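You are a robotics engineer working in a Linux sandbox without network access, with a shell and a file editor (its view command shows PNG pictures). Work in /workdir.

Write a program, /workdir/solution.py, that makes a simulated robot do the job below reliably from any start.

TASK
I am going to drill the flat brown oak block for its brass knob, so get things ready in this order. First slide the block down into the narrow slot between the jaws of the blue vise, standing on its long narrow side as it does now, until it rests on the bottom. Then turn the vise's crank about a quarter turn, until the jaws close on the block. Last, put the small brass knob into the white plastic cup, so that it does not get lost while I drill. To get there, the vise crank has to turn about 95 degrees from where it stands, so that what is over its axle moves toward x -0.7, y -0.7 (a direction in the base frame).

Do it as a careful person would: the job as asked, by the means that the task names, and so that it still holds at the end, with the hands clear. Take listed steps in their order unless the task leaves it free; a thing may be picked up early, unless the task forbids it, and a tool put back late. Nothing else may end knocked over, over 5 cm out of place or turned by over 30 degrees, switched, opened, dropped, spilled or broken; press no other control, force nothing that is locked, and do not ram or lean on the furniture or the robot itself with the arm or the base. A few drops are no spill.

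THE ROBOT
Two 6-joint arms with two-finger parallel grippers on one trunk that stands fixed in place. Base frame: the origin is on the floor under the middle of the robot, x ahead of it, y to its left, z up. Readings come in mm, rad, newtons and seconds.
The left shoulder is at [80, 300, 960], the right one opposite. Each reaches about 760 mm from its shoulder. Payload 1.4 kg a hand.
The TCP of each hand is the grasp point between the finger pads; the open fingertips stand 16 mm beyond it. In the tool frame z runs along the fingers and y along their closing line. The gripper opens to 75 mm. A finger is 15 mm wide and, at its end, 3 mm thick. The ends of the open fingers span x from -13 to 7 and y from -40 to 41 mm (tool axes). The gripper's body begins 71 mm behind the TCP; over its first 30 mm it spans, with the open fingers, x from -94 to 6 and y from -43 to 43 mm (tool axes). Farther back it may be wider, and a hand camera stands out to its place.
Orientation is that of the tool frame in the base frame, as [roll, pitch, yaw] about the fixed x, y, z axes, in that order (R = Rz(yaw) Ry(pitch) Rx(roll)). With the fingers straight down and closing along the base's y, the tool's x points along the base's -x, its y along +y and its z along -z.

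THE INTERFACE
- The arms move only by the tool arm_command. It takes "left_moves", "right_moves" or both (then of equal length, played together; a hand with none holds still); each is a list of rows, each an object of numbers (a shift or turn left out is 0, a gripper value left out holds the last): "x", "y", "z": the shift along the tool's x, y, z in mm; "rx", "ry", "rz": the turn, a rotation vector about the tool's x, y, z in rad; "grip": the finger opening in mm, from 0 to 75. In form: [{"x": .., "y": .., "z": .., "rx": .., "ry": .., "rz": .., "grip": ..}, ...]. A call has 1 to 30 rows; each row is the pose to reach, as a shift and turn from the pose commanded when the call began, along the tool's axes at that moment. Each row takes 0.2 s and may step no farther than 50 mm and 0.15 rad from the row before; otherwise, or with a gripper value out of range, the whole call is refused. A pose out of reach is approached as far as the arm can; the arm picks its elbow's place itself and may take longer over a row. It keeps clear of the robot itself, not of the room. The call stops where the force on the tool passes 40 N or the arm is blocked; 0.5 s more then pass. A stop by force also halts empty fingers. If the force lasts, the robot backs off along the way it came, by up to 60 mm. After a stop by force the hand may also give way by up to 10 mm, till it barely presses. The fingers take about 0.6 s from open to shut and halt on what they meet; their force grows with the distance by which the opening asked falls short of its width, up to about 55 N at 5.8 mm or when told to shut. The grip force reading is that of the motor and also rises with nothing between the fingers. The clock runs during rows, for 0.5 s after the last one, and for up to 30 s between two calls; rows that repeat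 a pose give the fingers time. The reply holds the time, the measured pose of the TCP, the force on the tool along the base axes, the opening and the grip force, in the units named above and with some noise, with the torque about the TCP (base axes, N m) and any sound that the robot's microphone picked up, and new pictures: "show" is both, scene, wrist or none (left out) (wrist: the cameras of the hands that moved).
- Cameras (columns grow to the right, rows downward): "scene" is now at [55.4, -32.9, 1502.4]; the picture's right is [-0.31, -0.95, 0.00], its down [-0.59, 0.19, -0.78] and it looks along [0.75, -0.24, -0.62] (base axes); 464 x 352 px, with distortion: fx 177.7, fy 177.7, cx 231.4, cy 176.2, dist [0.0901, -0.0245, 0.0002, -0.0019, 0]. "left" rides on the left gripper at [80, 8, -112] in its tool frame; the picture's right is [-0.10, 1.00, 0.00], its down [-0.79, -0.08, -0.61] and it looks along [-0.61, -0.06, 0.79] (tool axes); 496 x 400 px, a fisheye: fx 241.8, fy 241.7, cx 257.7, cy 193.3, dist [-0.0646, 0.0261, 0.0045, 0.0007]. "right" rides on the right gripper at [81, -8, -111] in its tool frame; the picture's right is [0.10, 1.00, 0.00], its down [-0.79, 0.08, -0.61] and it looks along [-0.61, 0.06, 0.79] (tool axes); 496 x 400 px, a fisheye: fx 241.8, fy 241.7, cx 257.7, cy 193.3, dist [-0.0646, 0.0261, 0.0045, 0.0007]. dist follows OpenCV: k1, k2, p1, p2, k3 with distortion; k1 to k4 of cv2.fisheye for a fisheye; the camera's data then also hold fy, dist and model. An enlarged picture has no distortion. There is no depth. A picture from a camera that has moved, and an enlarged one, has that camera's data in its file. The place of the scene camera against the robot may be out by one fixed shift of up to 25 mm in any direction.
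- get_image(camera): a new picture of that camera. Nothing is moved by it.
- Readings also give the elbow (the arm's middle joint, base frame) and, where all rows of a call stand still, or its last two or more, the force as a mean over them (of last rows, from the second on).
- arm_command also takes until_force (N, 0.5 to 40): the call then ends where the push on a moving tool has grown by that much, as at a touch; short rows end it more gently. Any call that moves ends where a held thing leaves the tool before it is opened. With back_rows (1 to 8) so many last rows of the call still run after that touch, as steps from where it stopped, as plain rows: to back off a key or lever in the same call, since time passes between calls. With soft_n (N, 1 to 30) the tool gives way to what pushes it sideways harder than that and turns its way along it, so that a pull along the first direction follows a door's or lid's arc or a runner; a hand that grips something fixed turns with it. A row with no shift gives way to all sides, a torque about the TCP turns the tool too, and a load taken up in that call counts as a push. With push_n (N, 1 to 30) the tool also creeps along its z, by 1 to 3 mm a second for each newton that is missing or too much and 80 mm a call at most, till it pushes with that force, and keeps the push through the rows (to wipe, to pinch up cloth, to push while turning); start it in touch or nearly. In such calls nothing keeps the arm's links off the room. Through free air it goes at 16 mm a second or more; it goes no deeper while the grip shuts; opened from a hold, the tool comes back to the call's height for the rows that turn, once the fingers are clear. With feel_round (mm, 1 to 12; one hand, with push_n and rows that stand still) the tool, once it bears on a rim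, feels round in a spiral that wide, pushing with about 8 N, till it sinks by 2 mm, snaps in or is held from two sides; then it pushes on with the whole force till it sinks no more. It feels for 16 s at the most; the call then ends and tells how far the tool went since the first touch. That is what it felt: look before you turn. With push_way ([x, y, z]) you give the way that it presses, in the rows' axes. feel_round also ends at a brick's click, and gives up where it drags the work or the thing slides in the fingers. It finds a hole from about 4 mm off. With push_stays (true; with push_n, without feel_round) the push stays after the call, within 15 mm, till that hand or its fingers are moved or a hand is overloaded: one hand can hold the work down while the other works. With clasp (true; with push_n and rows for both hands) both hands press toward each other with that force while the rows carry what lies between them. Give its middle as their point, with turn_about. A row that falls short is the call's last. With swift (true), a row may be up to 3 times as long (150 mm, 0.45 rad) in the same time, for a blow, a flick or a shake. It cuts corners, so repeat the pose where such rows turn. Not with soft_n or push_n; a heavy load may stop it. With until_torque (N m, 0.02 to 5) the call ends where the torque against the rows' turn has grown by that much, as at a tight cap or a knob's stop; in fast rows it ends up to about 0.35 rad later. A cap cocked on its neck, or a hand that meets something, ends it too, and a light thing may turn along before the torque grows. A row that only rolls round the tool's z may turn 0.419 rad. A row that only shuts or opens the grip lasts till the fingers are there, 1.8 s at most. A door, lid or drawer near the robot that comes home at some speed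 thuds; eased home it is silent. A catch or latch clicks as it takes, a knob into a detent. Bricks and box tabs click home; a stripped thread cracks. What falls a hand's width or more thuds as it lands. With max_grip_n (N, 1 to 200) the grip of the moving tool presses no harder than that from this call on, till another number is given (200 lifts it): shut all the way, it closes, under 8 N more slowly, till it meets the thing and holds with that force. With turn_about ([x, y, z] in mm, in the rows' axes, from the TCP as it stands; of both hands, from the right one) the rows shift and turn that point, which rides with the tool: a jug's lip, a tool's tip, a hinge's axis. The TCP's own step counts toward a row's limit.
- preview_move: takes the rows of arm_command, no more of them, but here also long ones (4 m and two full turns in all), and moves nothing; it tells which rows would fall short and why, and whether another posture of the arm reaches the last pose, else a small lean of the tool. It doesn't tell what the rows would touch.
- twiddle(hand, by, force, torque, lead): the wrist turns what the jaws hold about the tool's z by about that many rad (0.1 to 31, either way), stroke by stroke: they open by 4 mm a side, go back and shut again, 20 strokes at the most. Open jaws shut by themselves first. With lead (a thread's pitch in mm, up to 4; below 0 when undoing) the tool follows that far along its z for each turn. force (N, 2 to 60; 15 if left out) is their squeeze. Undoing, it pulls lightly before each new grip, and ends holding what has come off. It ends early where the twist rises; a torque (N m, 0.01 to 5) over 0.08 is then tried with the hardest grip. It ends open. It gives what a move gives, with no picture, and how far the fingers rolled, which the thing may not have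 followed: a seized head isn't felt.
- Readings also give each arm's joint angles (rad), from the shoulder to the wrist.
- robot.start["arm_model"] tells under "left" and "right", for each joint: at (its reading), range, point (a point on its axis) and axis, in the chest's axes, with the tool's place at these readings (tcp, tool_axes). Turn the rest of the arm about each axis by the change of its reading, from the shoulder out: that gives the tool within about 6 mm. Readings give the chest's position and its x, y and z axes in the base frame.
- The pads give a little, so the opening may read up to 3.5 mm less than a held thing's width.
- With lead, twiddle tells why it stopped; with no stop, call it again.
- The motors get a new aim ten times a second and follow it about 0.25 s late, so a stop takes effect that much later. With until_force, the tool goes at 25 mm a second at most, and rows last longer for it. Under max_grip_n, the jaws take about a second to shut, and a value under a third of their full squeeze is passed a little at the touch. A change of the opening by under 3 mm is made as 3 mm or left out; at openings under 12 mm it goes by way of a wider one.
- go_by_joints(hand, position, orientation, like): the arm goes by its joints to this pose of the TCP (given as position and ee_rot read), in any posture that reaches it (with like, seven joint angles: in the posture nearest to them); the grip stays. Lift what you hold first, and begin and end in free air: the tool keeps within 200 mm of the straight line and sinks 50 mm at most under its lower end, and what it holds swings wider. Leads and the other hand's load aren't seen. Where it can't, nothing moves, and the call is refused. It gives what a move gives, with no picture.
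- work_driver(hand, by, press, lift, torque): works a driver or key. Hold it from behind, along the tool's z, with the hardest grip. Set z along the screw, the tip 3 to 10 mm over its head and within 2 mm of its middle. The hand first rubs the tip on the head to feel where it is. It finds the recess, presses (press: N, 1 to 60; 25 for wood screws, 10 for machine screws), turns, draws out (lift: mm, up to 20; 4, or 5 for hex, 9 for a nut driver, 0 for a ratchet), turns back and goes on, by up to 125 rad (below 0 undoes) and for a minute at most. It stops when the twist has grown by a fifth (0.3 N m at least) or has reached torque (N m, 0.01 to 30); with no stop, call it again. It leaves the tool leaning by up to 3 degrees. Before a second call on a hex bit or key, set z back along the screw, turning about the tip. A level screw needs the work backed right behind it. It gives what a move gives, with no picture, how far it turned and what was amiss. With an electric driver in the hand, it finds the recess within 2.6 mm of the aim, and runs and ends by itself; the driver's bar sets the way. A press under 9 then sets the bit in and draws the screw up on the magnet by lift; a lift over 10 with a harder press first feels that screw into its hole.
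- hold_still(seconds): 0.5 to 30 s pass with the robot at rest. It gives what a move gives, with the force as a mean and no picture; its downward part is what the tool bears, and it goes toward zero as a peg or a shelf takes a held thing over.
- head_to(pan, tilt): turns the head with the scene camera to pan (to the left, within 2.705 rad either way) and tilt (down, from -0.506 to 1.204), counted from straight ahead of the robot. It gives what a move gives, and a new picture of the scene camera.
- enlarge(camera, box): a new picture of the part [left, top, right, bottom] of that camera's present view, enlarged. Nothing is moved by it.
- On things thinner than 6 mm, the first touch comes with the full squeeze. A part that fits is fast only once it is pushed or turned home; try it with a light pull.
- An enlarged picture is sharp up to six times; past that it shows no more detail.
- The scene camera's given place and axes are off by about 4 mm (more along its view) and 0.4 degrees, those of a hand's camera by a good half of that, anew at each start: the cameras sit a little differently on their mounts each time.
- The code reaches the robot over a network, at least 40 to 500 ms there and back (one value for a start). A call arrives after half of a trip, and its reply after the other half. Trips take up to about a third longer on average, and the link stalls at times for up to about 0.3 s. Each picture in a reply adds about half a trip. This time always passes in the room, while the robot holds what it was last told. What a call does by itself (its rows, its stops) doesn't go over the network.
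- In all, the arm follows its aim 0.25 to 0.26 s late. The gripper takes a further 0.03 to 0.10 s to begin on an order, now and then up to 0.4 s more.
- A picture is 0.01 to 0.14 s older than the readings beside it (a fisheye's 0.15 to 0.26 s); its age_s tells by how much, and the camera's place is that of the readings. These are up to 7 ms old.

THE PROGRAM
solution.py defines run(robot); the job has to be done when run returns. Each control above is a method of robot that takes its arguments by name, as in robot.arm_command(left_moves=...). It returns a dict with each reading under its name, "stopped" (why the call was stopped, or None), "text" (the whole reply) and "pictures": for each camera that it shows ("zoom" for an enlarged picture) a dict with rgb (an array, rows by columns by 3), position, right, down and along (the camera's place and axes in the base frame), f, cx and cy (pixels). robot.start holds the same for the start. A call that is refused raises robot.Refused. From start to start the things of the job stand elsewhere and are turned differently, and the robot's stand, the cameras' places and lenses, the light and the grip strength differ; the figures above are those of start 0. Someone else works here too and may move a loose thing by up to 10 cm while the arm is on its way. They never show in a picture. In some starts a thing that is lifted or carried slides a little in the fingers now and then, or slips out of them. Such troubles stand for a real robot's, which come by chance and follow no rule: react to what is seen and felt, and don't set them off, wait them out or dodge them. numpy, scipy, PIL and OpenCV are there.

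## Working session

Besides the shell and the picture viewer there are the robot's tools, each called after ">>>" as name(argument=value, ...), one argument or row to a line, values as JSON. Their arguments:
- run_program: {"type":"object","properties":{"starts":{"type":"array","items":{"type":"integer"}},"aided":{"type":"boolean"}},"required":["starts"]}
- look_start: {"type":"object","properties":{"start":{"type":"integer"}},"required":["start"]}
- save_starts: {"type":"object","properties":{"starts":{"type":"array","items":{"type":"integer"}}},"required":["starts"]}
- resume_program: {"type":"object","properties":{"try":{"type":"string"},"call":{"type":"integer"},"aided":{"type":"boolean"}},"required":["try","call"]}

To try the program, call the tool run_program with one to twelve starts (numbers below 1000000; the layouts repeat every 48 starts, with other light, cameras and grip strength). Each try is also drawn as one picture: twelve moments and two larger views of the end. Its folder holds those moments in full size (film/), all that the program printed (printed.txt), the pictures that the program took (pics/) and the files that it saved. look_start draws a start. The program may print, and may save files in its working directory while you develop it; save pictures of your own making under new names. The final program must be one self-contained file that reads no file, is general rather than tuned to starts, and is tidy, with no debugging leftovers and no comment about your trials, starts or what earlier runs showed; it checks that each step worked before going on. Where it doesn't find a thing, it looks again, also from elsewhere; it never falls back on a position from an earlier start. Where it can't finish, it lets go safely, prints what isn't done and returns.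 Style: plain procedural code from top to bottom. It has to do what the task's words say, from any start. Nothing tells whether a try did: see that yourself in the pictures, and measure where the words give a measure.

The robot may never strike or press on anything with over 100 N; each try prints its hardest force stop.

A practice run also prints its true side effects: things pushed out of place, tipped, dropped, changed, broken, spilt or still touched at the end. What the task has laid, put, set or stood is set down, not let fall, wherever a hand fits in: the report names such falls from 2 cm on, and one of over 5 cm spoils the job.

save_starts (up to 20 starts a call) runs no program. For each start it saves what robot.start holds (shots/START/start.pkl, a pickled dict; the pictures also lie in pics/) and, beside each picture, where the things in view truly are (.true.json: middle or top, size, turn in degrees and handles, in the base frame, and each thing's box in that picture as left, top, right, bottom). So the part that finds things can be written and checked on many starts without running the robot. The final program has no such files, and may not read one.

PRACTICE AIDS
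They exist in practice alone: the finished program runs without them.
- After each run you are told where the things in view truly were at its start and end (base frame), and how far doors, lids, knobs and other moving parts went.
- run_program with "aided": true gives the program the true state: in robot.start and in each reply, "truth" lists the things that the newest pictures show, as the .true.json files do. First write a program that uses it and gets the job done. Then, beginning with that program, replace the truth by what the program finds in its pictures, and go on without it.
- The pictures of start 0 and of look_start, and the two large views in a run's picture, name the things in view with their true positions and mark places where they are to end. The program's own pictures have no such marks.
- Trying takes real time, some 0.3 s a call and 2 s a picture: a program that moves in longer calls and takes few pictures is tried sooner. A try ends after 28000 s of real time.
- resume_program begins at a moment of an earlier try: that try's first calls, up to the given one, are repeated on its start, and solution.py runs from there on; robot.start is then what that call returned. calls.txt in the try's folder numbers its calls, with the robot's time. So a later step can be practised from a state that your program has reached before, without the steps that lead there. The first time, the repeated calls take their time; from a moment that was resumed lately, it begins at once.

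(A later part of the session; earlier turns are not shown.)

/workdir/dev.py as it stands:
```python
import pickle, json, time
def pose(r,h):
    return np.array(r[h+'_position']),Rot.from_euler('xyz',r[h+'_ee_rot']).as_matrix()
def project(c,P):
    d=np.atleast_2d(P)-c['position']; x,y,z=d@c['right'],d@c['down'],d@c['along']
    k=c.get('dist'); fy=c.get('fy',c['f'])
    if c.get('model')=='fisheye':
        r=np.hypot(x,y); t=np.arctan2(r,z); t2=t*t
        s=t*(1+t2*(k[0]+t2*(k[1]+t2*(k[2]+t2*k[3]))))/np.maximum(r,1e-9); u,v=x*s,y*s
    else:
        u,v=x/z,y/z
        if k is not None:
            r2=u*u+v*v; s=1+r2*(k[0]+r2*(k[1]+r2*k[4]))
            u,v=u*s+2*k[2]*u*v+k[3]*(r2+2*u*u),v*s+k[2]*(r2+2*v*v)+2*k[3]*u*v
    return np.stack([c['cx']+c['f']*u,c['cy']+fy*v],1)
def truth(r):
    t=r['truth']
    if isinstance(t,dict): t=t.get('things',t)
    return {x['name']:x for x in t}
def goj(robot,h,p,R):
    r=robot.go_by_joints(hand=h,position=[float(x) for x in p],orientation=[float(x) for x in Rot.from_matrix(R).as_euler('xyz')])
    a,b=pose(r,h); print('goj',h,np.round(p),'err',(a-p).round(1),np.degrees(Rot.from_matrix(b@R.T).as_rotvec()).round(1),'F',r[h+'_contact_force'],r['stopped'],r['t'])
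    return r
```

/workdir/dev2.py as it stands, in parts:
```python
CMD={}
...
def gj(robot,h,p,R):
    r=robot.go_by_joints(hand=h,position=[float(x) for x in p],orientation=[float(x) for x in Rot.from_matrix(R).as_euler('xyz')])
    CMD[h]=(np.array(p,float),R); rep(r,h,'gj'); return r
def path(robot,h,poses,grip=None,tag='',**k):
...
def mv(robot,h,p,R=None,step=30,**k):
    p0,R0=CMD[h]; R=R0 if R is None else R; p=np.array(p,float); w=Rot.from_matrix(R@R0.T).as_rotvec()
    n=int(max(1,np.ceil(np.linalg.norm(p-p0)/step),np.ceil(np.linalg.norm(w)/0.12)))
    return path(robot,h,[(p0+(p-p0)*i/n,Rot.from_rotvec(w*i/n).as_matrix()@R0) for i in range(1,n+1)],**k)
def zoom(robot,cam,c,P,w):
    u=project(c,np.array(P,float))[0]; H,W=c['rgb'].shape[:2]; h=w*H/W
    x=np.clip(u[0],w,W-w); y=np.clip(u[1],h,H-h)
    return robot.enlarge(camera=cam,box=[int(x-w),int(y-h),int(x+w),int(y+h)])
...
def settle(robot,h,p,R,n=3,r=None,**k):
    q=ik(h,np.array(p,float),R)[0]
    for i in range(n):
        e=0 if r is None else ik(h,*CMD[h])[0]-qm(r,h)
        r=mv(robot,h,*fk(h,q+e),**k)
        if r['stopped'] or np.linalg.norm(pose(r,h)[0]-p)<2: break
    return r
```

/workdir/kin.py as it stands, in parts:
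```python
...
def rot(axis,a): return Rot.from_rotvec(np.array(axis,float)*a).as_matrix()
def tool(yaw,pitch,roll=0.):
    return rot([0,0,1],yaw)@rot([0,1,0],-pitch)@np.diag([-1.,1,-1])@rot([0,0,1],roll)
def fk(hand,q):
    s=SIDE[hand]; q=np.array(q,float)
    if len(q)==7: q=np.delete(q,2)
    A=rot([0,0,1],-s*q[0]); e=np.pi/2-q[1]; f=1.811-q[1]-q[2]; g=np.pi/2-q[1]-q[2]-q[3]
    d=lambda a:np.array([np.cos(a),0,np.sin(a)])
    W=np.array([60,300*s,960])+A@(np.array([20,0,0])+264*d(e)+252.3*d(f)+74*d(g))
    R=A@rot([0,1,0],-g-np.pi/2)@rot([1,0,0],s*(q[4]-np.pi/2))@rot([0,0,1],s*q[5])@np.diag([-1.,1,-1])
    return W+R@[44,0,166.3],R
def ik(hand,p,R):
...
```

>>> run_program(
  starts=[9,0,3,1],
  aided=true,
)

```text
start 9: the program ran to its end; ended at 23 s after 22 calls; force stops 0; side effects: none; picture: runs/015_start9/film.png
truly, at the start (base frame, mm): oak block middle [630.0, -124.0, 917.0], turned 5.0 degrees; vise jaws top [731.0, 4.0, 958.0], turned -135.0 degrees; vise crank middle [625.0, 111.0, 960.0], turned to 0.0 degrees (shut 0.0, open 360.0); cabinet knob middle [566.0, -303.0, 893.0], turned 139.0 degrees; oil measuring cup middle [739.0, -220.0, 930.0], turned 46.0 degrees; drive sprocket middle [482.0, -409.0, 886.0], turned 45.0 degrees; drive sprocket middle [383.0, -508.0, 886.0], turned 45.0 degrees; rag cabinet top drawer middle [631.0, -349.0, 713.0], slid to -0.0 (shut 0.0, open 392.0); valve cover middle [532.0, -600.0, 902.0], turned 45.0 degrees; vise jaw middle [700.0, 36.0, 968.0], slid to 0.0 (shut 0.0, open 42.0)
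truly, at the end (base frame, mm): oak block middle [630.0, -124.0, 917.0], turned 5.0 degrees; vise crank middle [610.0, 86.0, 919.0], turned to 112.1 degrees (shut 0.0, open 360.0); cabinet knob middle [566.0, -303.0, 893.0], turned 139.0 degrees; oil measuring cup middle [739.0, -220.0, 930.0], turned 46.0 degrees; drive sprocket middle [383.0, -508.0, 886.0], turned 45.0 degrees; vise jaw middle [705.0, 31.0, 968.0], slid to 7.1 (shut 0.0, open 42.0); drive sprocket middle [482.0, -409.0, 886.0], turned 45.0 degrees; valve cover middle [532.0, -600.0, 902.0], turned 45.0 degrees; washer heat dial middle [-1.0, -748.0, 800.0], turned to -0.0 degrees (shut 0.0, open 80.0)
truly, parts that move: vise crank turns from 0 (shut) to 360 (open) degrees: 0 at the start, -0.6 to 112.1 on the way, 112.1 at the end; rag cabinet top drawer slides from 0 (shut) to 392 (open) mm: -0 at the start, -0 to -0 on the way, -0 at the end; vise jaw slides from 0 (shut) to 42 (open) mm: 0 at the start, 0 to 8.7 on the way, 7.1 at the end; washer heat dial turns from 0 (shut) to 80 (open) degrees: -0 at the start, -0 to -0 on the way, -0 at the end
  1.4 gj r [ 231 -520 1045] e [ 1  0 -5] dq [ -5 -10 -13  10  -9 -10] F [ 3 -1  0] w 75.0 0 
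  3.0 gj l [ 234  524 1054] e [4 4 4] dq [-5 -8 20  7 -4 13] F [1 2 3] w 75.0 0 
  5.9 gj l [ 540  206 1028] e [-6 -1 -4] dq [ -3  19 -35   6 -11 -12] F [-6 -1 -2] w 75.0 0 
  7.3  l [ 590  141 1009] e [-1  1  3] dq [ 2  9 -8  1  4  0] F [-7  0 -2] w 75.0 0 
  8.2  l [ 590  140 1005] e [3 2 4] dq [ 5 -3 14 -3  4  1] F [7 0 2] w 75.0 0 
  9.6  l [ 586  135 1007] e [-1 -4  6] dq [ 0 -1 12 -1 27 -5] F [-1  0  1] w 27.0 0 
 11.4  l [565 123 982] e [13 14 -5] dq [ 20 -20  13  16 -36   2] F [ 6  1 -2] w 27.4 2 
     F 3 aim 20 read 25.8 rad 60     crank 9.3 jaw 0.0
 13.3  l [546 111 959] e [10 14 -5] dq [ 21 -20  12   2 -37  -8] F [ 3  2 -1] w 27.2 1 
     F 3 aim 40 read 57.4 rad 57     crank 41.7 jaw -0.0
 15.1  l [541 111 941] e [16 21  4] dq [ 30 -13  18  16 -64 -10] F [6 0 0] w 27.0 0 
     F 3 aim 60 read 75.8 rad 53     crank 72.7 jaw -0.0
 16.8  l [532  91 937] e [10  3 20] dq [  9  11  16  35 -17   0] F [ 3 -1  1] w 27.0 0 
     F 3 aim 75 read 83.0 rad 72     crank 95.8 jaw 1.4
 18.5  l [534  99 920] e [10  9 23] dq [ 15  21  15  33 -37  -6] F [0 3 5] w 27.0 0 
     F 3 aim 90 read 96.6 rad 65     crank 110.9 jaw 0.0
 20.4  l [535  98 922] e [ 0 -2  2] dq [-3 -3  1 11  1  2] F [-1 -1  0] w 45.2 0 
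 21.7  l [474 126 930] e [ 3  0 -3] dq [  5 -14  11  -9  -1   3] F [ 4 -2 -5] w 45.2 0 
     crank 112.1 jaw 1.6
     crank 112.1 jaw 0.1
     crank 112.1 jaw 8.7

start 0: the program ran to its end; ended at 21 s after 24 calls; force stops 0; side effects: none; picture: runs/015_start0/film.png
truly, at the start (base frame, mm): oak block middle [625.0, -195.0, 917.0], turned -123.0 degrees; vise jaws top [731.0, -66.0, 958.0], turned -135.0 degrees; vise crank middle [625.0, 40.0, 960.0], turned to 0.0 degrees (shut 0.0, open 360.0); cabinet knob middle [595.0, -343.0, 893.0], turned 73.0 degrees; oil measuring cup middle [728.0, -378.0, 930.0], turned 27.0 degrees; drive sprocket middle [508.0, -454.0, 886.0], turned 45.0 degrees; drive sprocket middle [409.0, -553.0, 886.0], turned 45.0 degrees; rag cabinet top drawer middle [631.0, -419.0, 713.0], slid to -0.0 (shut 0.0, open 392.0); valve cover middle [557.0, -645.0, 902.0], turned 45.0 degrees; vise jaw middle [700.0, -35.0, 968.0], slid to 0.0 (shut 0.0, open 42.0)
truly, at the end (base frame, mm): oak block middle [625.0, -195.0, 917.0], turned -123.0 degrees; vise crank middle [611.0, 14.0, 920.0], turned to 109.1 degrees (shut 0.0, open 360.0); cabinet knob middle [595.0, -343.0, 893.0], turned 73.0 degrees; oil measuring cup middle [728.0, -378.0, 930.0], turned 27.0 degrees; drive sprocket middle [409.0, -553.0, 886.0], turned 45.0 degrees; vise jaw middle [706.0, -41.0, 968.0], slid to 8.3 (shut 0.0, open 42.0); drive sprocket middle [508.0, -454.0, 886.0], turned 45.0 degrees; valve cover middle [557.0, -645.0, 902.0], turned 45.0 degrees; washer heat dial middle [-1.0, -819.0, 800.0], turned to -0.0 degrees (shut 0.0, open 80.0)
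truly, parts that move: vise crank turns from 0 (shut) to 360 (open) degrees: 0 at the start, 0 to 109.1 on the way, 109.1 at the end; rag cabinet top drawer slides from 0 (shut) to 392 (open) mm: -0 at the start, -0 to -0 on the way, -0 at the end; vise jaw slides from 0 (shut) to 42 (open) mm: 0 at the start, 0 to 8.7 on the way, 8.3 at the end; washer heat dial turns from 0 (shut) to 80 (open) degrees: -0 at the start, -0 to -0 on the way, -0 at the end
  1.4 gj r [ 230 -521 1046] e [ 0 -1 -4] dq [ -2 -12  -6   5  -6  -4] F [ 2 -2  0] w 75.0 0 
  2.8 gj l [ 231  522 1045] e [ 1  2 -5] dq [  0 -14  -6   8  -7 -10] F [ 2  1 -1] w 75.0 0 
  5.7 gj l [ 546  136 1041] e [0 0 9] dq [-1 12  8 -7 -3  3] F [-3  0  1] w 75.0 0 
  7.0  l [581  71 997] e [-4  2  2] dq [  3  16 -15  -6   6  10] F [-8  1 -1] w 75.0 0 
  7.8  l [ 587   69 1003] e [-2  2  2] dq [ 4 11 -8 -5  9  7] F [0 1 0] w 75.0 0 
  9.0  l [ 590   72 1000] e [ 1  5 -1] dq [  6   6  -8  -5 -14   9] F [-2  0 -1] w 27.2 1 
 10.7  l [567  54 983] e [16 16 -3] dq [ 22 -15   5  22 -47  10] F [ 8 -1 -1] w 27.4 1 
     F 3 aim 20 read 23.3 rad 60     crank 24.8 jaw 1.2
 12.5  l [547  40 960] e [12 13 -4] dq [ 19 -17  12   2 -38   4] F [4 1 0] w 27.4 1 
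     F 3 aim 40 read 57.0 rad 58     crank 52.3 jaw 2.9
 13.9  l [536  30 950] e [10  9 13] dq [ 14  11  13   9 -31   3] F [ 6 -2  0] w 27.2 1 
     F 3 aim 60 read 71.0 rad 67     crank 69.0 jaw 3.9
 15.4  l [530  23 933] e [ 6  4 16] dq [  9  19  10   9 -14   0] F [-1  2  2] w 27.0 0 
     F 3 aim 75 read 86.0 rad 72     crank 83.1 jaw -0.0
 16.8  l [531  25 913] e [ 6  3 15] dq [11 19  9 11 -6 -2] F [1 2 4] w 27.2 2 
     F 3 aim 90 read 102.4 rad 72     crank 95.4 jaw 1.4
 18.1  l [532  21 899] e [ 3 -3 13] dq [ 3 20  9  4 11 -4] F [ 1 -1  4] w 27.0 0 
     F 3 aim 100 read 111.8 rad 77     crank 109.1 jaw 1.6
 19.3  l [532  24 895] e [ 0  2 -4] dq [ 3 -7  1 -3 -2  0] F [ 3 -4 -4] w 45.1 0 
 20.6  l [470  48 905] e [ 1 -1 -5] dq [  3 -16   7  -5  11   7] F [ 3 -2 -4] w 45.1 0 
     crank 109.1 jaw 0.1
     crank 109.1 jaw 0.0
     crank 109.1 jaw 8.7

start 3: the program ran to its end; ended at 18 s after 22 calls; force stops 0; side effects: none; picture: runs/015_start3/film.png
truly, at the start (base frame, mm): oak block middle [623.0, -139.0, 917.0], turned 31.0 degrees; vise jaws top [696.0, -31.0, 958.0], turned -135.0 degrees; vise crank middle [589.0, 75.0, 960.0], turned to 0.0 degrees (shut 0.0, open 360.0); cabinet knob middle [487.0, -276.0, 893.0], turned -164.0 degrees; oil measuring cup middle [570.0, -327.0, 930.0], turned -152.0 degrees; drive sprocket middle [450.0, -441.0, 886.0], turned 45.0 degrees; drive sprocket middle [351.0, -540.0, 886.0], turned 45.0 degrees; rag cabinet top drawer middle [596.0, -384.0, 713.0], slid to -0.0 (shut 0.0, open 392.0); valve cover middle [500.0, -631.0, 902.0], turned 45.0 degrees; vise jaw middle [664.0, 0.0, 968.0], slid to 0.0 (shut 0.0, open 42.0)
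truly, at the end (base frame, mm): oak block middle [623.0, -139.0, 917.0], turned 31.0 degrees; vise crank middle [575.0, 49.0, 923.0], turned to 104.2 degrees (shut 0.0, open 360.0); cabinet knob middle [487.0, -276.0, 893.0], turned -164.0 degrees; oil measuring cup middle [570.0, -327.0, 930.0], turned -152.0 degrees; drive sprocket middle [351.0, -540.0, 886.0], turned 45.0 degrees; vise jaw middle [670.0, -5.0, 968.0], slid to 8.1 (shut 0.0, open 42.0); drive sprocket middle [450.0, -441.0, 886.0], turned 45.0 degrees; valve cover middle [500.0, -631.0, 902.0], turned 45.0 degrees; washer heat dial middle [-37.0, -784.0, 800.0], turned to -0.0 degrees (shut 0.0, open 80.0)
truly, parts that move: vise crank turns from 0 (shut) to 360 (open) degrees: 0 at the start, -0.6 to 104.2 on the way, 104.2 at the end; rag cabinet top drawer slides from 0 (shut) to 392 (open) mm: -0 at the start, -0 to -0 on the way, -0 at the end; vise jaw slides from 0 (shut) to 42 (open) mm: 0 at the start, 0 to 8.1 on the way, 8.1 at the end; washer heat dial turns from 0 (shut) to 80 (open) degrees: -0 at the start, -0 to -0 on the way, -0 at the end
  1.4 gj r [ 230 -520 1045] e [ 0  0 -5] dq [-2 -8 -9  7 -2 -1] F [-1  2 -4] w 75.0 0 
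  2.8 gj l [ 232  523 1050] e [2 3 0] dq [ 0 -8  6  8  0  8] F [2 2 2] w 75.0 0 
  5.3 gj l [ 512  171 1041] e [ 1 -1  9] dq [-3 14  8  4 -7  0] F [-2 -1  1] w 75.0 0 
  6.5  l [544 107 994] e [-5  2  1] dq [  3  20 -25   5   2   3] F [-8  2  0] w 75.0 0 
  7.3  l [ 553  105 1004] e [-2  3  2] dq [  6  12 -10  -1   9   7] F [-5  1 -1] w 75.0 0 
  8.3  l [ 552  103 1006] e [-3  1  4] dq [  5  12 -10   1  18   3] F [-4  1 -1] w 27.6 0 
  9.9  l [531  90 984] e [14 15 -3] dq [ 26 -16   5  23 -34   5] F [6 0 0] w 27.8 1 
     F 3 aim 20 read 23.5 rad 61     crank 10.7 jaw -0.0
 11.4  l [512  76 962] e [11 14 -2] dq [ 22 -12   6   8 -40  -4] F [ 9  0 -1] w 27.6 2 
     F 3 aim 40 read 53.9 rad 59     crank 42.1 jaw 0.7
 12.7  l [502  69 948] e [11 13 10] dq [ 24   7  15   5 -36  -4] F [2 3 4] w 27.6 1 
     F 3 aim 60 read 71.0 rad 63     crank 65.8 jaw 4.1
 14.0  l [499  65 933] e [11 10 14] dq [ 18  15  18   2 -36  -2] F [7 0 1] w 27.6 1 
     F 3 aim 75 read 85.6 rad 65     crank 85.3 jaw -0.0
 15.2  l [500  65 918] e [10  9 18] dq [ 17  22  15  12 -29  -5] F [0 2 2] w 27.6 0 
     F 3 aim 90 read 99.1 rad 64     crank 102.2 jaw -0.0
 16.6  l [500  65 918] e [0 0 0] dq [ 2  4  0 -6  4  2] F [-2  2 -1] w 44.6 0 
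 17.8  l [438  90 929] e [ 1 -1 -3] dq [  1  -2  10 -23   6   4] F [ 5 -2 -3] w 44.6 0 
     crank 104.2 jaw 6.9
     crank 104.2 jaw 1.6
     crank 104.2 jaw 1.6

start 1: the program ran to its end; ended at 23 s after 22 calls; force stops 0; side effects: none; picture: runs/015_start1/film.png
truly, at the start (base frame, mm): oak block middle [638.0, -119.0, 917.0], turned -111.0 degrees; vise jaws top [731.0, 4.0, 958.0], turned -135.0 degrees; vise crank middle [625.0, 111.0, 960.0], turned to 0.0 degrees (shut 0.0, open 360.0); cabinet knob middle [552.0, -279.0, 893.0], turned -167.0 degrees; oil measuring cup middle [699.0, -315.0, 930.0], turned -113.0 degrees; drive sprocket middle [490.0, -401.0, 886.0], turned 45.0 degrees; drive sprocket middle [391.0, -500.0, 886.0], turned 45.0 degrees; rag cabinet top drawer middle [631.0, -349.0, 713.0], slid to -0.0 (shut 0.0, open 392.0); valve cover middle [540.0, -592.0, 902.0], turned 45.0 degrees; vise jaw middle [700.0, 36.0, 968.0], slid to 0.0 (shut 0.0, open 42.0)
truly, at the end (base frame, mm): oak block middle [638.0, -119.0, 917.0], turned -111.0 degrees; vise crank middle [605.0, 91.0, 921.0], turned to 107.8 degrees (shut 0.0, open 360.0); cabinet knob middle [552.0, -279.0, 893.0], turned -167.0 degrees; oil measuring cup middle [699.0, -315.0, 930.0], turned -113.0 degrees; drive sprocket middle [391.0, -500.0, 886.0], turned 45.0 degrees; vise jaw middle [700.0, 36.0, 968.0], slid to 0.0 (shut 0.0, open 42.0); drive sprocket middle [490.0, -401.0, 886.0], turned 45.0 degrees; valve cover middle [540.0, -592.0, 902.0], turned 45.0 degrees; washer heat dial middle [-1.0, -748.0, 800.0], turned to -0.0 degrees (shut 0.0, open 80.0)
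truly, parts that move: vise crank turns from 0 (shut) to 360 (open) degrees: 0 at the start, 0 to 107.8 on the way, 107.8 at the end; rag cabinet top drawer slides from 0 (shut) to 392 (open) mm: -0 at the start, -0 to -0 on the way, -0 at the end; vise jaw slides from 0 (shut) to 42 (open) mm: 0 at the start, 0 to 8.5 on the way, 0 at the end; washer heat dial turns from 0 (shut) to 80 (open) degrees: -0 at the start, -0 to -0 on the way, -0 at the end
  1.5 gj r [ 231 -520 1045] e [ 1  0 -5] dq [ -5 -12  -6   1  -4   4] F [-1  2 -3] w 74.9 0 
  3.0 gj l [ 232  524 1051] e [2 4 1] dq [ 0 -7  8 10 -2  8] F [3 2 3] w 74.9 0 
  5.9 gj l [ 545  206 1039] e [-1 -1  7] dq [-3 17 -1 -1 -8 -2] F [-2 -1  0] w 74.9 0 
  7.3  l [582 142 998] e [-4  1  2] dq [  2  14 -10 -13   2   5] F [-7  0 -1] w 74.9 0 
  8.2  l [ 587  140 1004] e [-2  2  3] dq [  5   9  -2 -14   4   9] F [-8  1 -1] w 74.9 0 
  9.6  l [ 587  140 1004] e [-2  2  3] dq [  5  11  -2 -14   6  11] F [-4  1  0] w 27.4 0 
 11.5  l [567 123 983] e [14 15 -4] dq [ 20 -22  15  18 -43  -4] F [10  1 -2] w 27.7 2 
     F 3 aim 20 read 24.4 rad 60     crank 13.9 jaw -0.0
 13.4  l [545 109 959] e [ 9 12 -5] dq [ 16 -19  12   2 -40  -5] F [ 8 -1 -1] w 27.4 0 
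     F 3 aim 40 read 58.3 rad 59     crank 47.2 jaw 0.7
 15.2  l [536 107 940] e [11 17  3] dq [ 23  -8   9  13 -53  -4] F [10 -1 -2] w 27.7 1 
     F 3 aim 60 read 78.5 rad 59     crank 71.2 jaw 1.0
 17.0  l [531  99 930] e [ 8 10 13] dq [ 16  15   8  14 -34  -5] F [2 1 2] w 27.4 0 
     F 3 aim 75 read 88.3 rad 67     crank 89.7 jaw 1.3
 18.7  l [532  97 916] e [ 8  6 18] dq [ 11  15  11  29 -28  -1] F [3 0 2] w 27.4 0 
     F 3 aim 90 read 100.2 rad 69     crank 105.1 jaw 6.8
 20.6  l [532  96 916] e [-1 -1  0] dq [-2  1  0 -5 -1  1] F [0 1 0] w 45.4 0 
 22.0  l [470 124 926] e [ 1  1 -4] dq [ 3 -9  4 -8  3  2] F [ 5 -2 -5] w 45.4 0 
     crank 107.8 jaw 7.1
     crank 107.8 jaw 8.5
     crank 107.8 jaw 0.0
```

```bash
cd /workdir; cat > e11.py <<'E'
KP=np.array([80,80,80,10,10,10.])
def jac(h,q):
    return np.array([(fk(h,q+d*1e-4)[0]-fk(h,q)[0])/1e-4/1000 for d in np.eye(6)]).T
GRIP=27; STEP=10
def run(robot):
    c=robot.get_image(camera='scene'); T=truth(c); c=c['pictures']['scene']; h='left'
    v=np.array([731.3,4.3,958]); n=np.array([1,-1,0])/2**.5; a=np.cross(Z,n)
    P=lambda f,x=-200:v+x*n-28*Z+rot(n,f)@(75*Z)
    Rf=lambda f:rot(n,f-np.radians(25))@tool(np.arctan2(n[1],n[0]),np.radians(68))
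    R=Rf(0)
    def show():
        t=truth(zoom(robot,'scene',c,v-80*n,40)); b=np.array(t['oak block']['centre'])-v
        print('     crank',t['vise crank']['now'],'jaw',t['vise jaw']['now'],'block n %.1f a %.1f z %.1f'%(b@n,b@a,b[2]),t['oak block']['yaw'],t['oak block']['tilt']); return t['vise crank']['now']
    r=gj(robot,h,P(0)-80*R[:,2],R)
    off=np.array([-4,-6,-2.])
    r=settle(robot,h,P(0)+off,R,r=r,n=2)
    r=mv(robot,h,*CMD[h],grip=GRIP); F=3; g=0;k=0
    for st in [15,15,15,10,10,10,10,5,5,5,5,5,5]:
        g=g+np.radians(st); q=ik(h,P(g)+off,Rf(g))[0]; t=np.cross(n,rot(n,g)@Z)
        qc=q+jac(h,q).T@(F*t)/KP
        r=mv(robot,h,*fk(h,qc),step=STEP); d=pose(r,h)[0]-off-(v-28*Z); f1=np.arctan2(-d@a,d@Z)
        print('     F',F,'aim',round(np.degrees(g)),'read',round(np.degrees(f1),1),'rad',round(np.hypot(d@a,d@Z)),end=''); k=show()
        if r['stopped'] or k>92: break
    r=mv(robot,h,*pose(r,h),grip=45); mv(robot,h,CMD[h][0]-70*CMD[h][1][:,2])
    for i in range(12): show(); robot.hold_still(seconds=5)
E
(sed '/^if __name__/,$d' kin.py; cat dev.py dev2.py e11.py) > solution.py
```

```text
(no output)
```

>>> resume_program(
  try="010_start9",
  call=44,
  aided=true,
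)

```text
start 9: the program ran to its end; ended at 144 s after 43 calls; force stops 0; side effects: oak block on the floor; picture: runs/016_start9/film.png
truly, at the start (base frame, mm): oak block middle [630.0, -124.0, 917.0], turned 5.0 degrees; vise jaws top [731.0, 4.0, 958.0], turned -135.0 degrees; vise crank middle [625.0, 111.0, 960.0], turned to 0.0 degrees (shut 0.0, open 360.0); cabinet knob middle [566.0, -303.0, 893.0], turned 139.0 degrees; oil measuring cup middle [739.0, -220.0, 930.0], turned 46.0 degrees; drive sprocket middle [482.0, -409.0, 886.0], turned 45.0 degrees; drive sprocket middle [383.0, -508.0, 886.0], turned 45.0 degrees; rag cabinet top drawer middle [631.0, -349.0, 713.0], slid to -0.0 (shut 0.0, open 392.0); valve cover middle [532.0, -600.0, 902.0], turned 45.0 degrees; vise jaw middle [700.0, 36.0, 968.0], slid to 0.0 (shut 0.0, open 42.0)
truly, at the end (base frame, mm): oak block middle [443.0, 845.0, 37.0], turned 121.0 degrees; vise jaws top [731.0, 4.0, 958.0], turned -135.0 degrees; vise crank middle [605.0, 89.0, 924.0], turned to 100.8 degrees (shut 0.0, open 360.0); cabinet knob middle [566.0, -303.0, 893.0], turned 139.0 degrees; oil measuring cup middle [739.0, -220.0, 930.0], turned 46.0 degrees; drive sprocket middle [383.0, -508.0, 886.0], turned 45.0 degrees; vise jaw middle [701.0, 35.0, 968.0], slid to 1.5 (shut 0.0, open 42.0); drive sprocket middle [482.0, -409.0, 886.0], turned 45.0 degrees; valve cover middle [532.0, -600.0, 902.0], turned 45.0 degrees
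truly, parts that move: vise crank turns from 0 (shut) to 360 (open) degrees: 0 at the start, -1 to 100.8 on the way, 100.8 at the end; rag cabinet top drawer slides from 0 (shut) to 392 (open) mm: -0 at the start, -0 to -0 on the way, -0 at the end; vise jaw slides from 0 (shut) to 42 (open) mm: 0 at the start, 0 to 7.6 on the way, 1.5 at the end
 53.8 gj l [ 541  206 1027] e [-5 -1 -6] dq [ -2  13 -32   6 -13 -17] F [-8 -2 -2] w 75.0 0 
 55.1  l [ 588  142 1010] e [-3  2  1] dq [ 5 11 -7 -8  8  9] F [-10   0  -1] w 75.0 0 
 56.1  l [ 590  140 1009] e [1 2 8] dq [ 7  9 11 -3  9  5] F [5 1 2] w 75.0 0 
 57.4  l [ 588  136 1009] e [-1 -1  8] dq [ 2  7  8 -1 18  2] F [-2  0  0] w 27.0 0 
 59.2  l [570 127 985] e [13 14 -7] dq [ 23 -23   9  19 -29   1] F [9 1 0] w 27.4 2 
     F 3 aim 15 read 19.7 rad 60     crank 1.8 jaw -0.0 block n 1.4 a -3.3 z 37.0 44.0 0
 60.9  l [555 114 973] e [11 12 -3] dq [ 17 -19  13  10 -38  -5] F [ 9  0 -4] w 27.2 1 
     F 3 aim 30 read 41.4 rad 60     crank 27.4 jaw -0.0 block n 1.4 a -3.3 z 37.0 44.0 0
 62.6  l [544 110 954] e [11 15 -4] dq [ 24 -20  11  10 -39  -9] F [8 0 0] w 27.0 0 
     F 3 aim 45 read 63.3 rad 57     crank 51.4 jaw 0.7 block n 1.4 a -3.3 z 37.0 44.0 0
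 64.1  l [538 108 941] e [11 17 -3] dq [ 24 -16  14  -1 -47  -4] F [4 2 0] w 27.2 2 
     F 3 aim 55 read 76.8 rad 57     crank 65.8 jaw 4.1 block n 1.4 a -3.3 z 37.0 44.0 0
 65.7  l [534 100 940] e [10 11 10] dq [ 19   5  15   9 -30  -5] F [6 1 2] w 27.0 1 
     F 3 aim 65 read 79.3 rad 66     crank 81.4 jaw 1.2 block n -2.1 a -2.5 z 40.0 45.0 1
 67.2  l [533  99 934] e [10 10 17] dq [ 15  17  16   9 -35  -3] F [1 3 4] w 27.0 2 
     F 3 aim 75 read 85.0 rad 67     crank 95.6 jaw -0.0 block n 0.0 a 8.1 z 39.0 47.0 1
 69.0  l [531  97 932] e [-1 -2 -2] dq [-4 -3 -3  4  5  3] F [0 0 0] w 45.2 0 
 70.4  l [473 126 952] e [ 1 -2 -3] dq [ -2 -13   2   7   5   3] F [ 4 -2 -3] w 45.2 0 
     crank 100.1 jaw 6.8 block n 3.5 a 1.7 z 42.0 45.0 8
     crank 100.2 jaw 6.6 block n -798.3 a 390.6 z -921.0 121.0 180
     crank 100.2 jaw 1.5 block n -798.3 a 390.6 z -921.0 121.0 180
     crank 100.3 jaw 6.6 block n -798.3 a 390.6 z -921.0 121.0 180
     crank 100.3 jaw 7.6 block n -798.3 a 390.6 z -921.0 121.0 180
     crank 100.4 jaw 1.5 block n -798.3 a 390.6 z -921.0 121.0 180
     crank 100.5 jaw 1.5 block n -798.3 a 390.6 z -921.0 121.0 180
     crank 100.5 jaw 6.6 block n -798.3 a 390.6 z -921.0 121.0 180
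     crank 100.6 jaw 6.7 block n -798.3 a 390.6 z -921.0 121.0 180
     crank 100.6 jaw -0.0 block n -798.3 a 390.6 z -921.0 121.0 180
     crank 100.7 jaw -0.0 block n -798.3 a 390.6 z -921.0 121.0 180
     crank 100.8 jaw 6.7 block n -798.3 a 390.6 z -921.0 121.0 180
```

```bash
cd /workdir; cat > e12.py <<'E'
KP=np.array([80,80,80,10,10,10.])
def jac(h,q):
    return np.array([(fk(h,q+d*1e-4)[0]-fk(h,q)[0])/1e-4/1000 for d in np.eye(6)]).T
def rep(*a): pass
VAR={0:(1.0,0),1:(4.0,0),2:(1.0,6),3:(1.0,-6),5:(4.0,6),6:(4.0,-6),7:(1.0,0),8:(0.4,0),9:(8,0),10:(0.4,0),11:(8,0),12:(4,0)}
KEY={(625,-195):0,(638,-119):1,(562,-251):2,(623,-139):3,(580,-168):5,(554,-197):6,(634,-129):7,(642,-95):8,(630,-124):9,(604,-157):10,(645,-181):11,(647,-105):12}
def run(robot):
    gj(robot,'right',[230,-520,1050.],tool(-0.9,0.3))
    gj(robot,'left',[230,520,1050.],tool(0.9,0.3))
    c=robot.head_to(pan=0.,tilt=0.7); T=truth(c); c=c['pictures']['scene']; h='left'
    step,A=VAR[KEY[tuple(int(x) for x in T['oak block']['centre'][:2])]]; print('VAR deg/row',step,'axial',A)
    v=np.array(T['vise jaws']['top']); n=np.array(T['vise crank']['axis']); n/=np.linalg.norm(n); a=np.cross(Z,n)
    P=lambda f,x=-197:v+x*n-28*Z+rot(n,f)@(75*Z)
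    Rf=lambda f:rot(n,f-np.radians(25))@tool(np.arctan2(n[1],n[0]),np.radians(75))
    R=Rf(0)
    def show():
        t=truth(zoom(robot,'scene',c,v-80*n,40))
        print('     crank',t['vise crank']['now'],'jaw',t['vise jaw']['now']); return t['vise crank']['now']
    r=gj(robot,h,P(0)-80*R[:,2],R)
    off=np.array([-4,-6,-2.])
    r=settle(robot,h,P(0)+off,R,r=r,n=2)
    r=mv(robot,h,*CMD[h],grip=0); off=pose(r,h)[0]-P(0); g=0; F=4
    while g<100:
        ps=[]
        for i in range(int(min(28,np.ceil(25/step)))):
            g+=step; f=np.radians(g); q=ik(h,P(f)+off,Rf(f))[0]; t=np.cross(n,rot(n,f)@Z); k=min(1,g/10)
            ps.append(fk(h,q+jac(h,q).T@(k*(F*t+A*n))/KP))
        r=path(robot,h,ps); d=pose(r,h)[0]-off-(v-28*Z); f1=np.arctan2(-d@a,d@Z)
        if r['stopped'] or step>0.5 or g>100: print('aim',round(g),'read',round(np.degrees(f1)),'F',np.round(r['left_contact_force']),r['left_gripper_width'],(r['stopped'] or '')[:60])
        if r['stopped']: break
    r=mv(robot,h,*pose(r,h)); r=mv(robot,h,*CMD[h],grip=45); mv(robot,h,CMD[h][0]-70*CMD[h][1][:,2]); show()
E
(sed '/^if __name__/,$d' kin.py; cat dev.py dev2.py e12.py) | sed "s/; print('goj'.*//" > solution.py
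```

```text
(no output)
```

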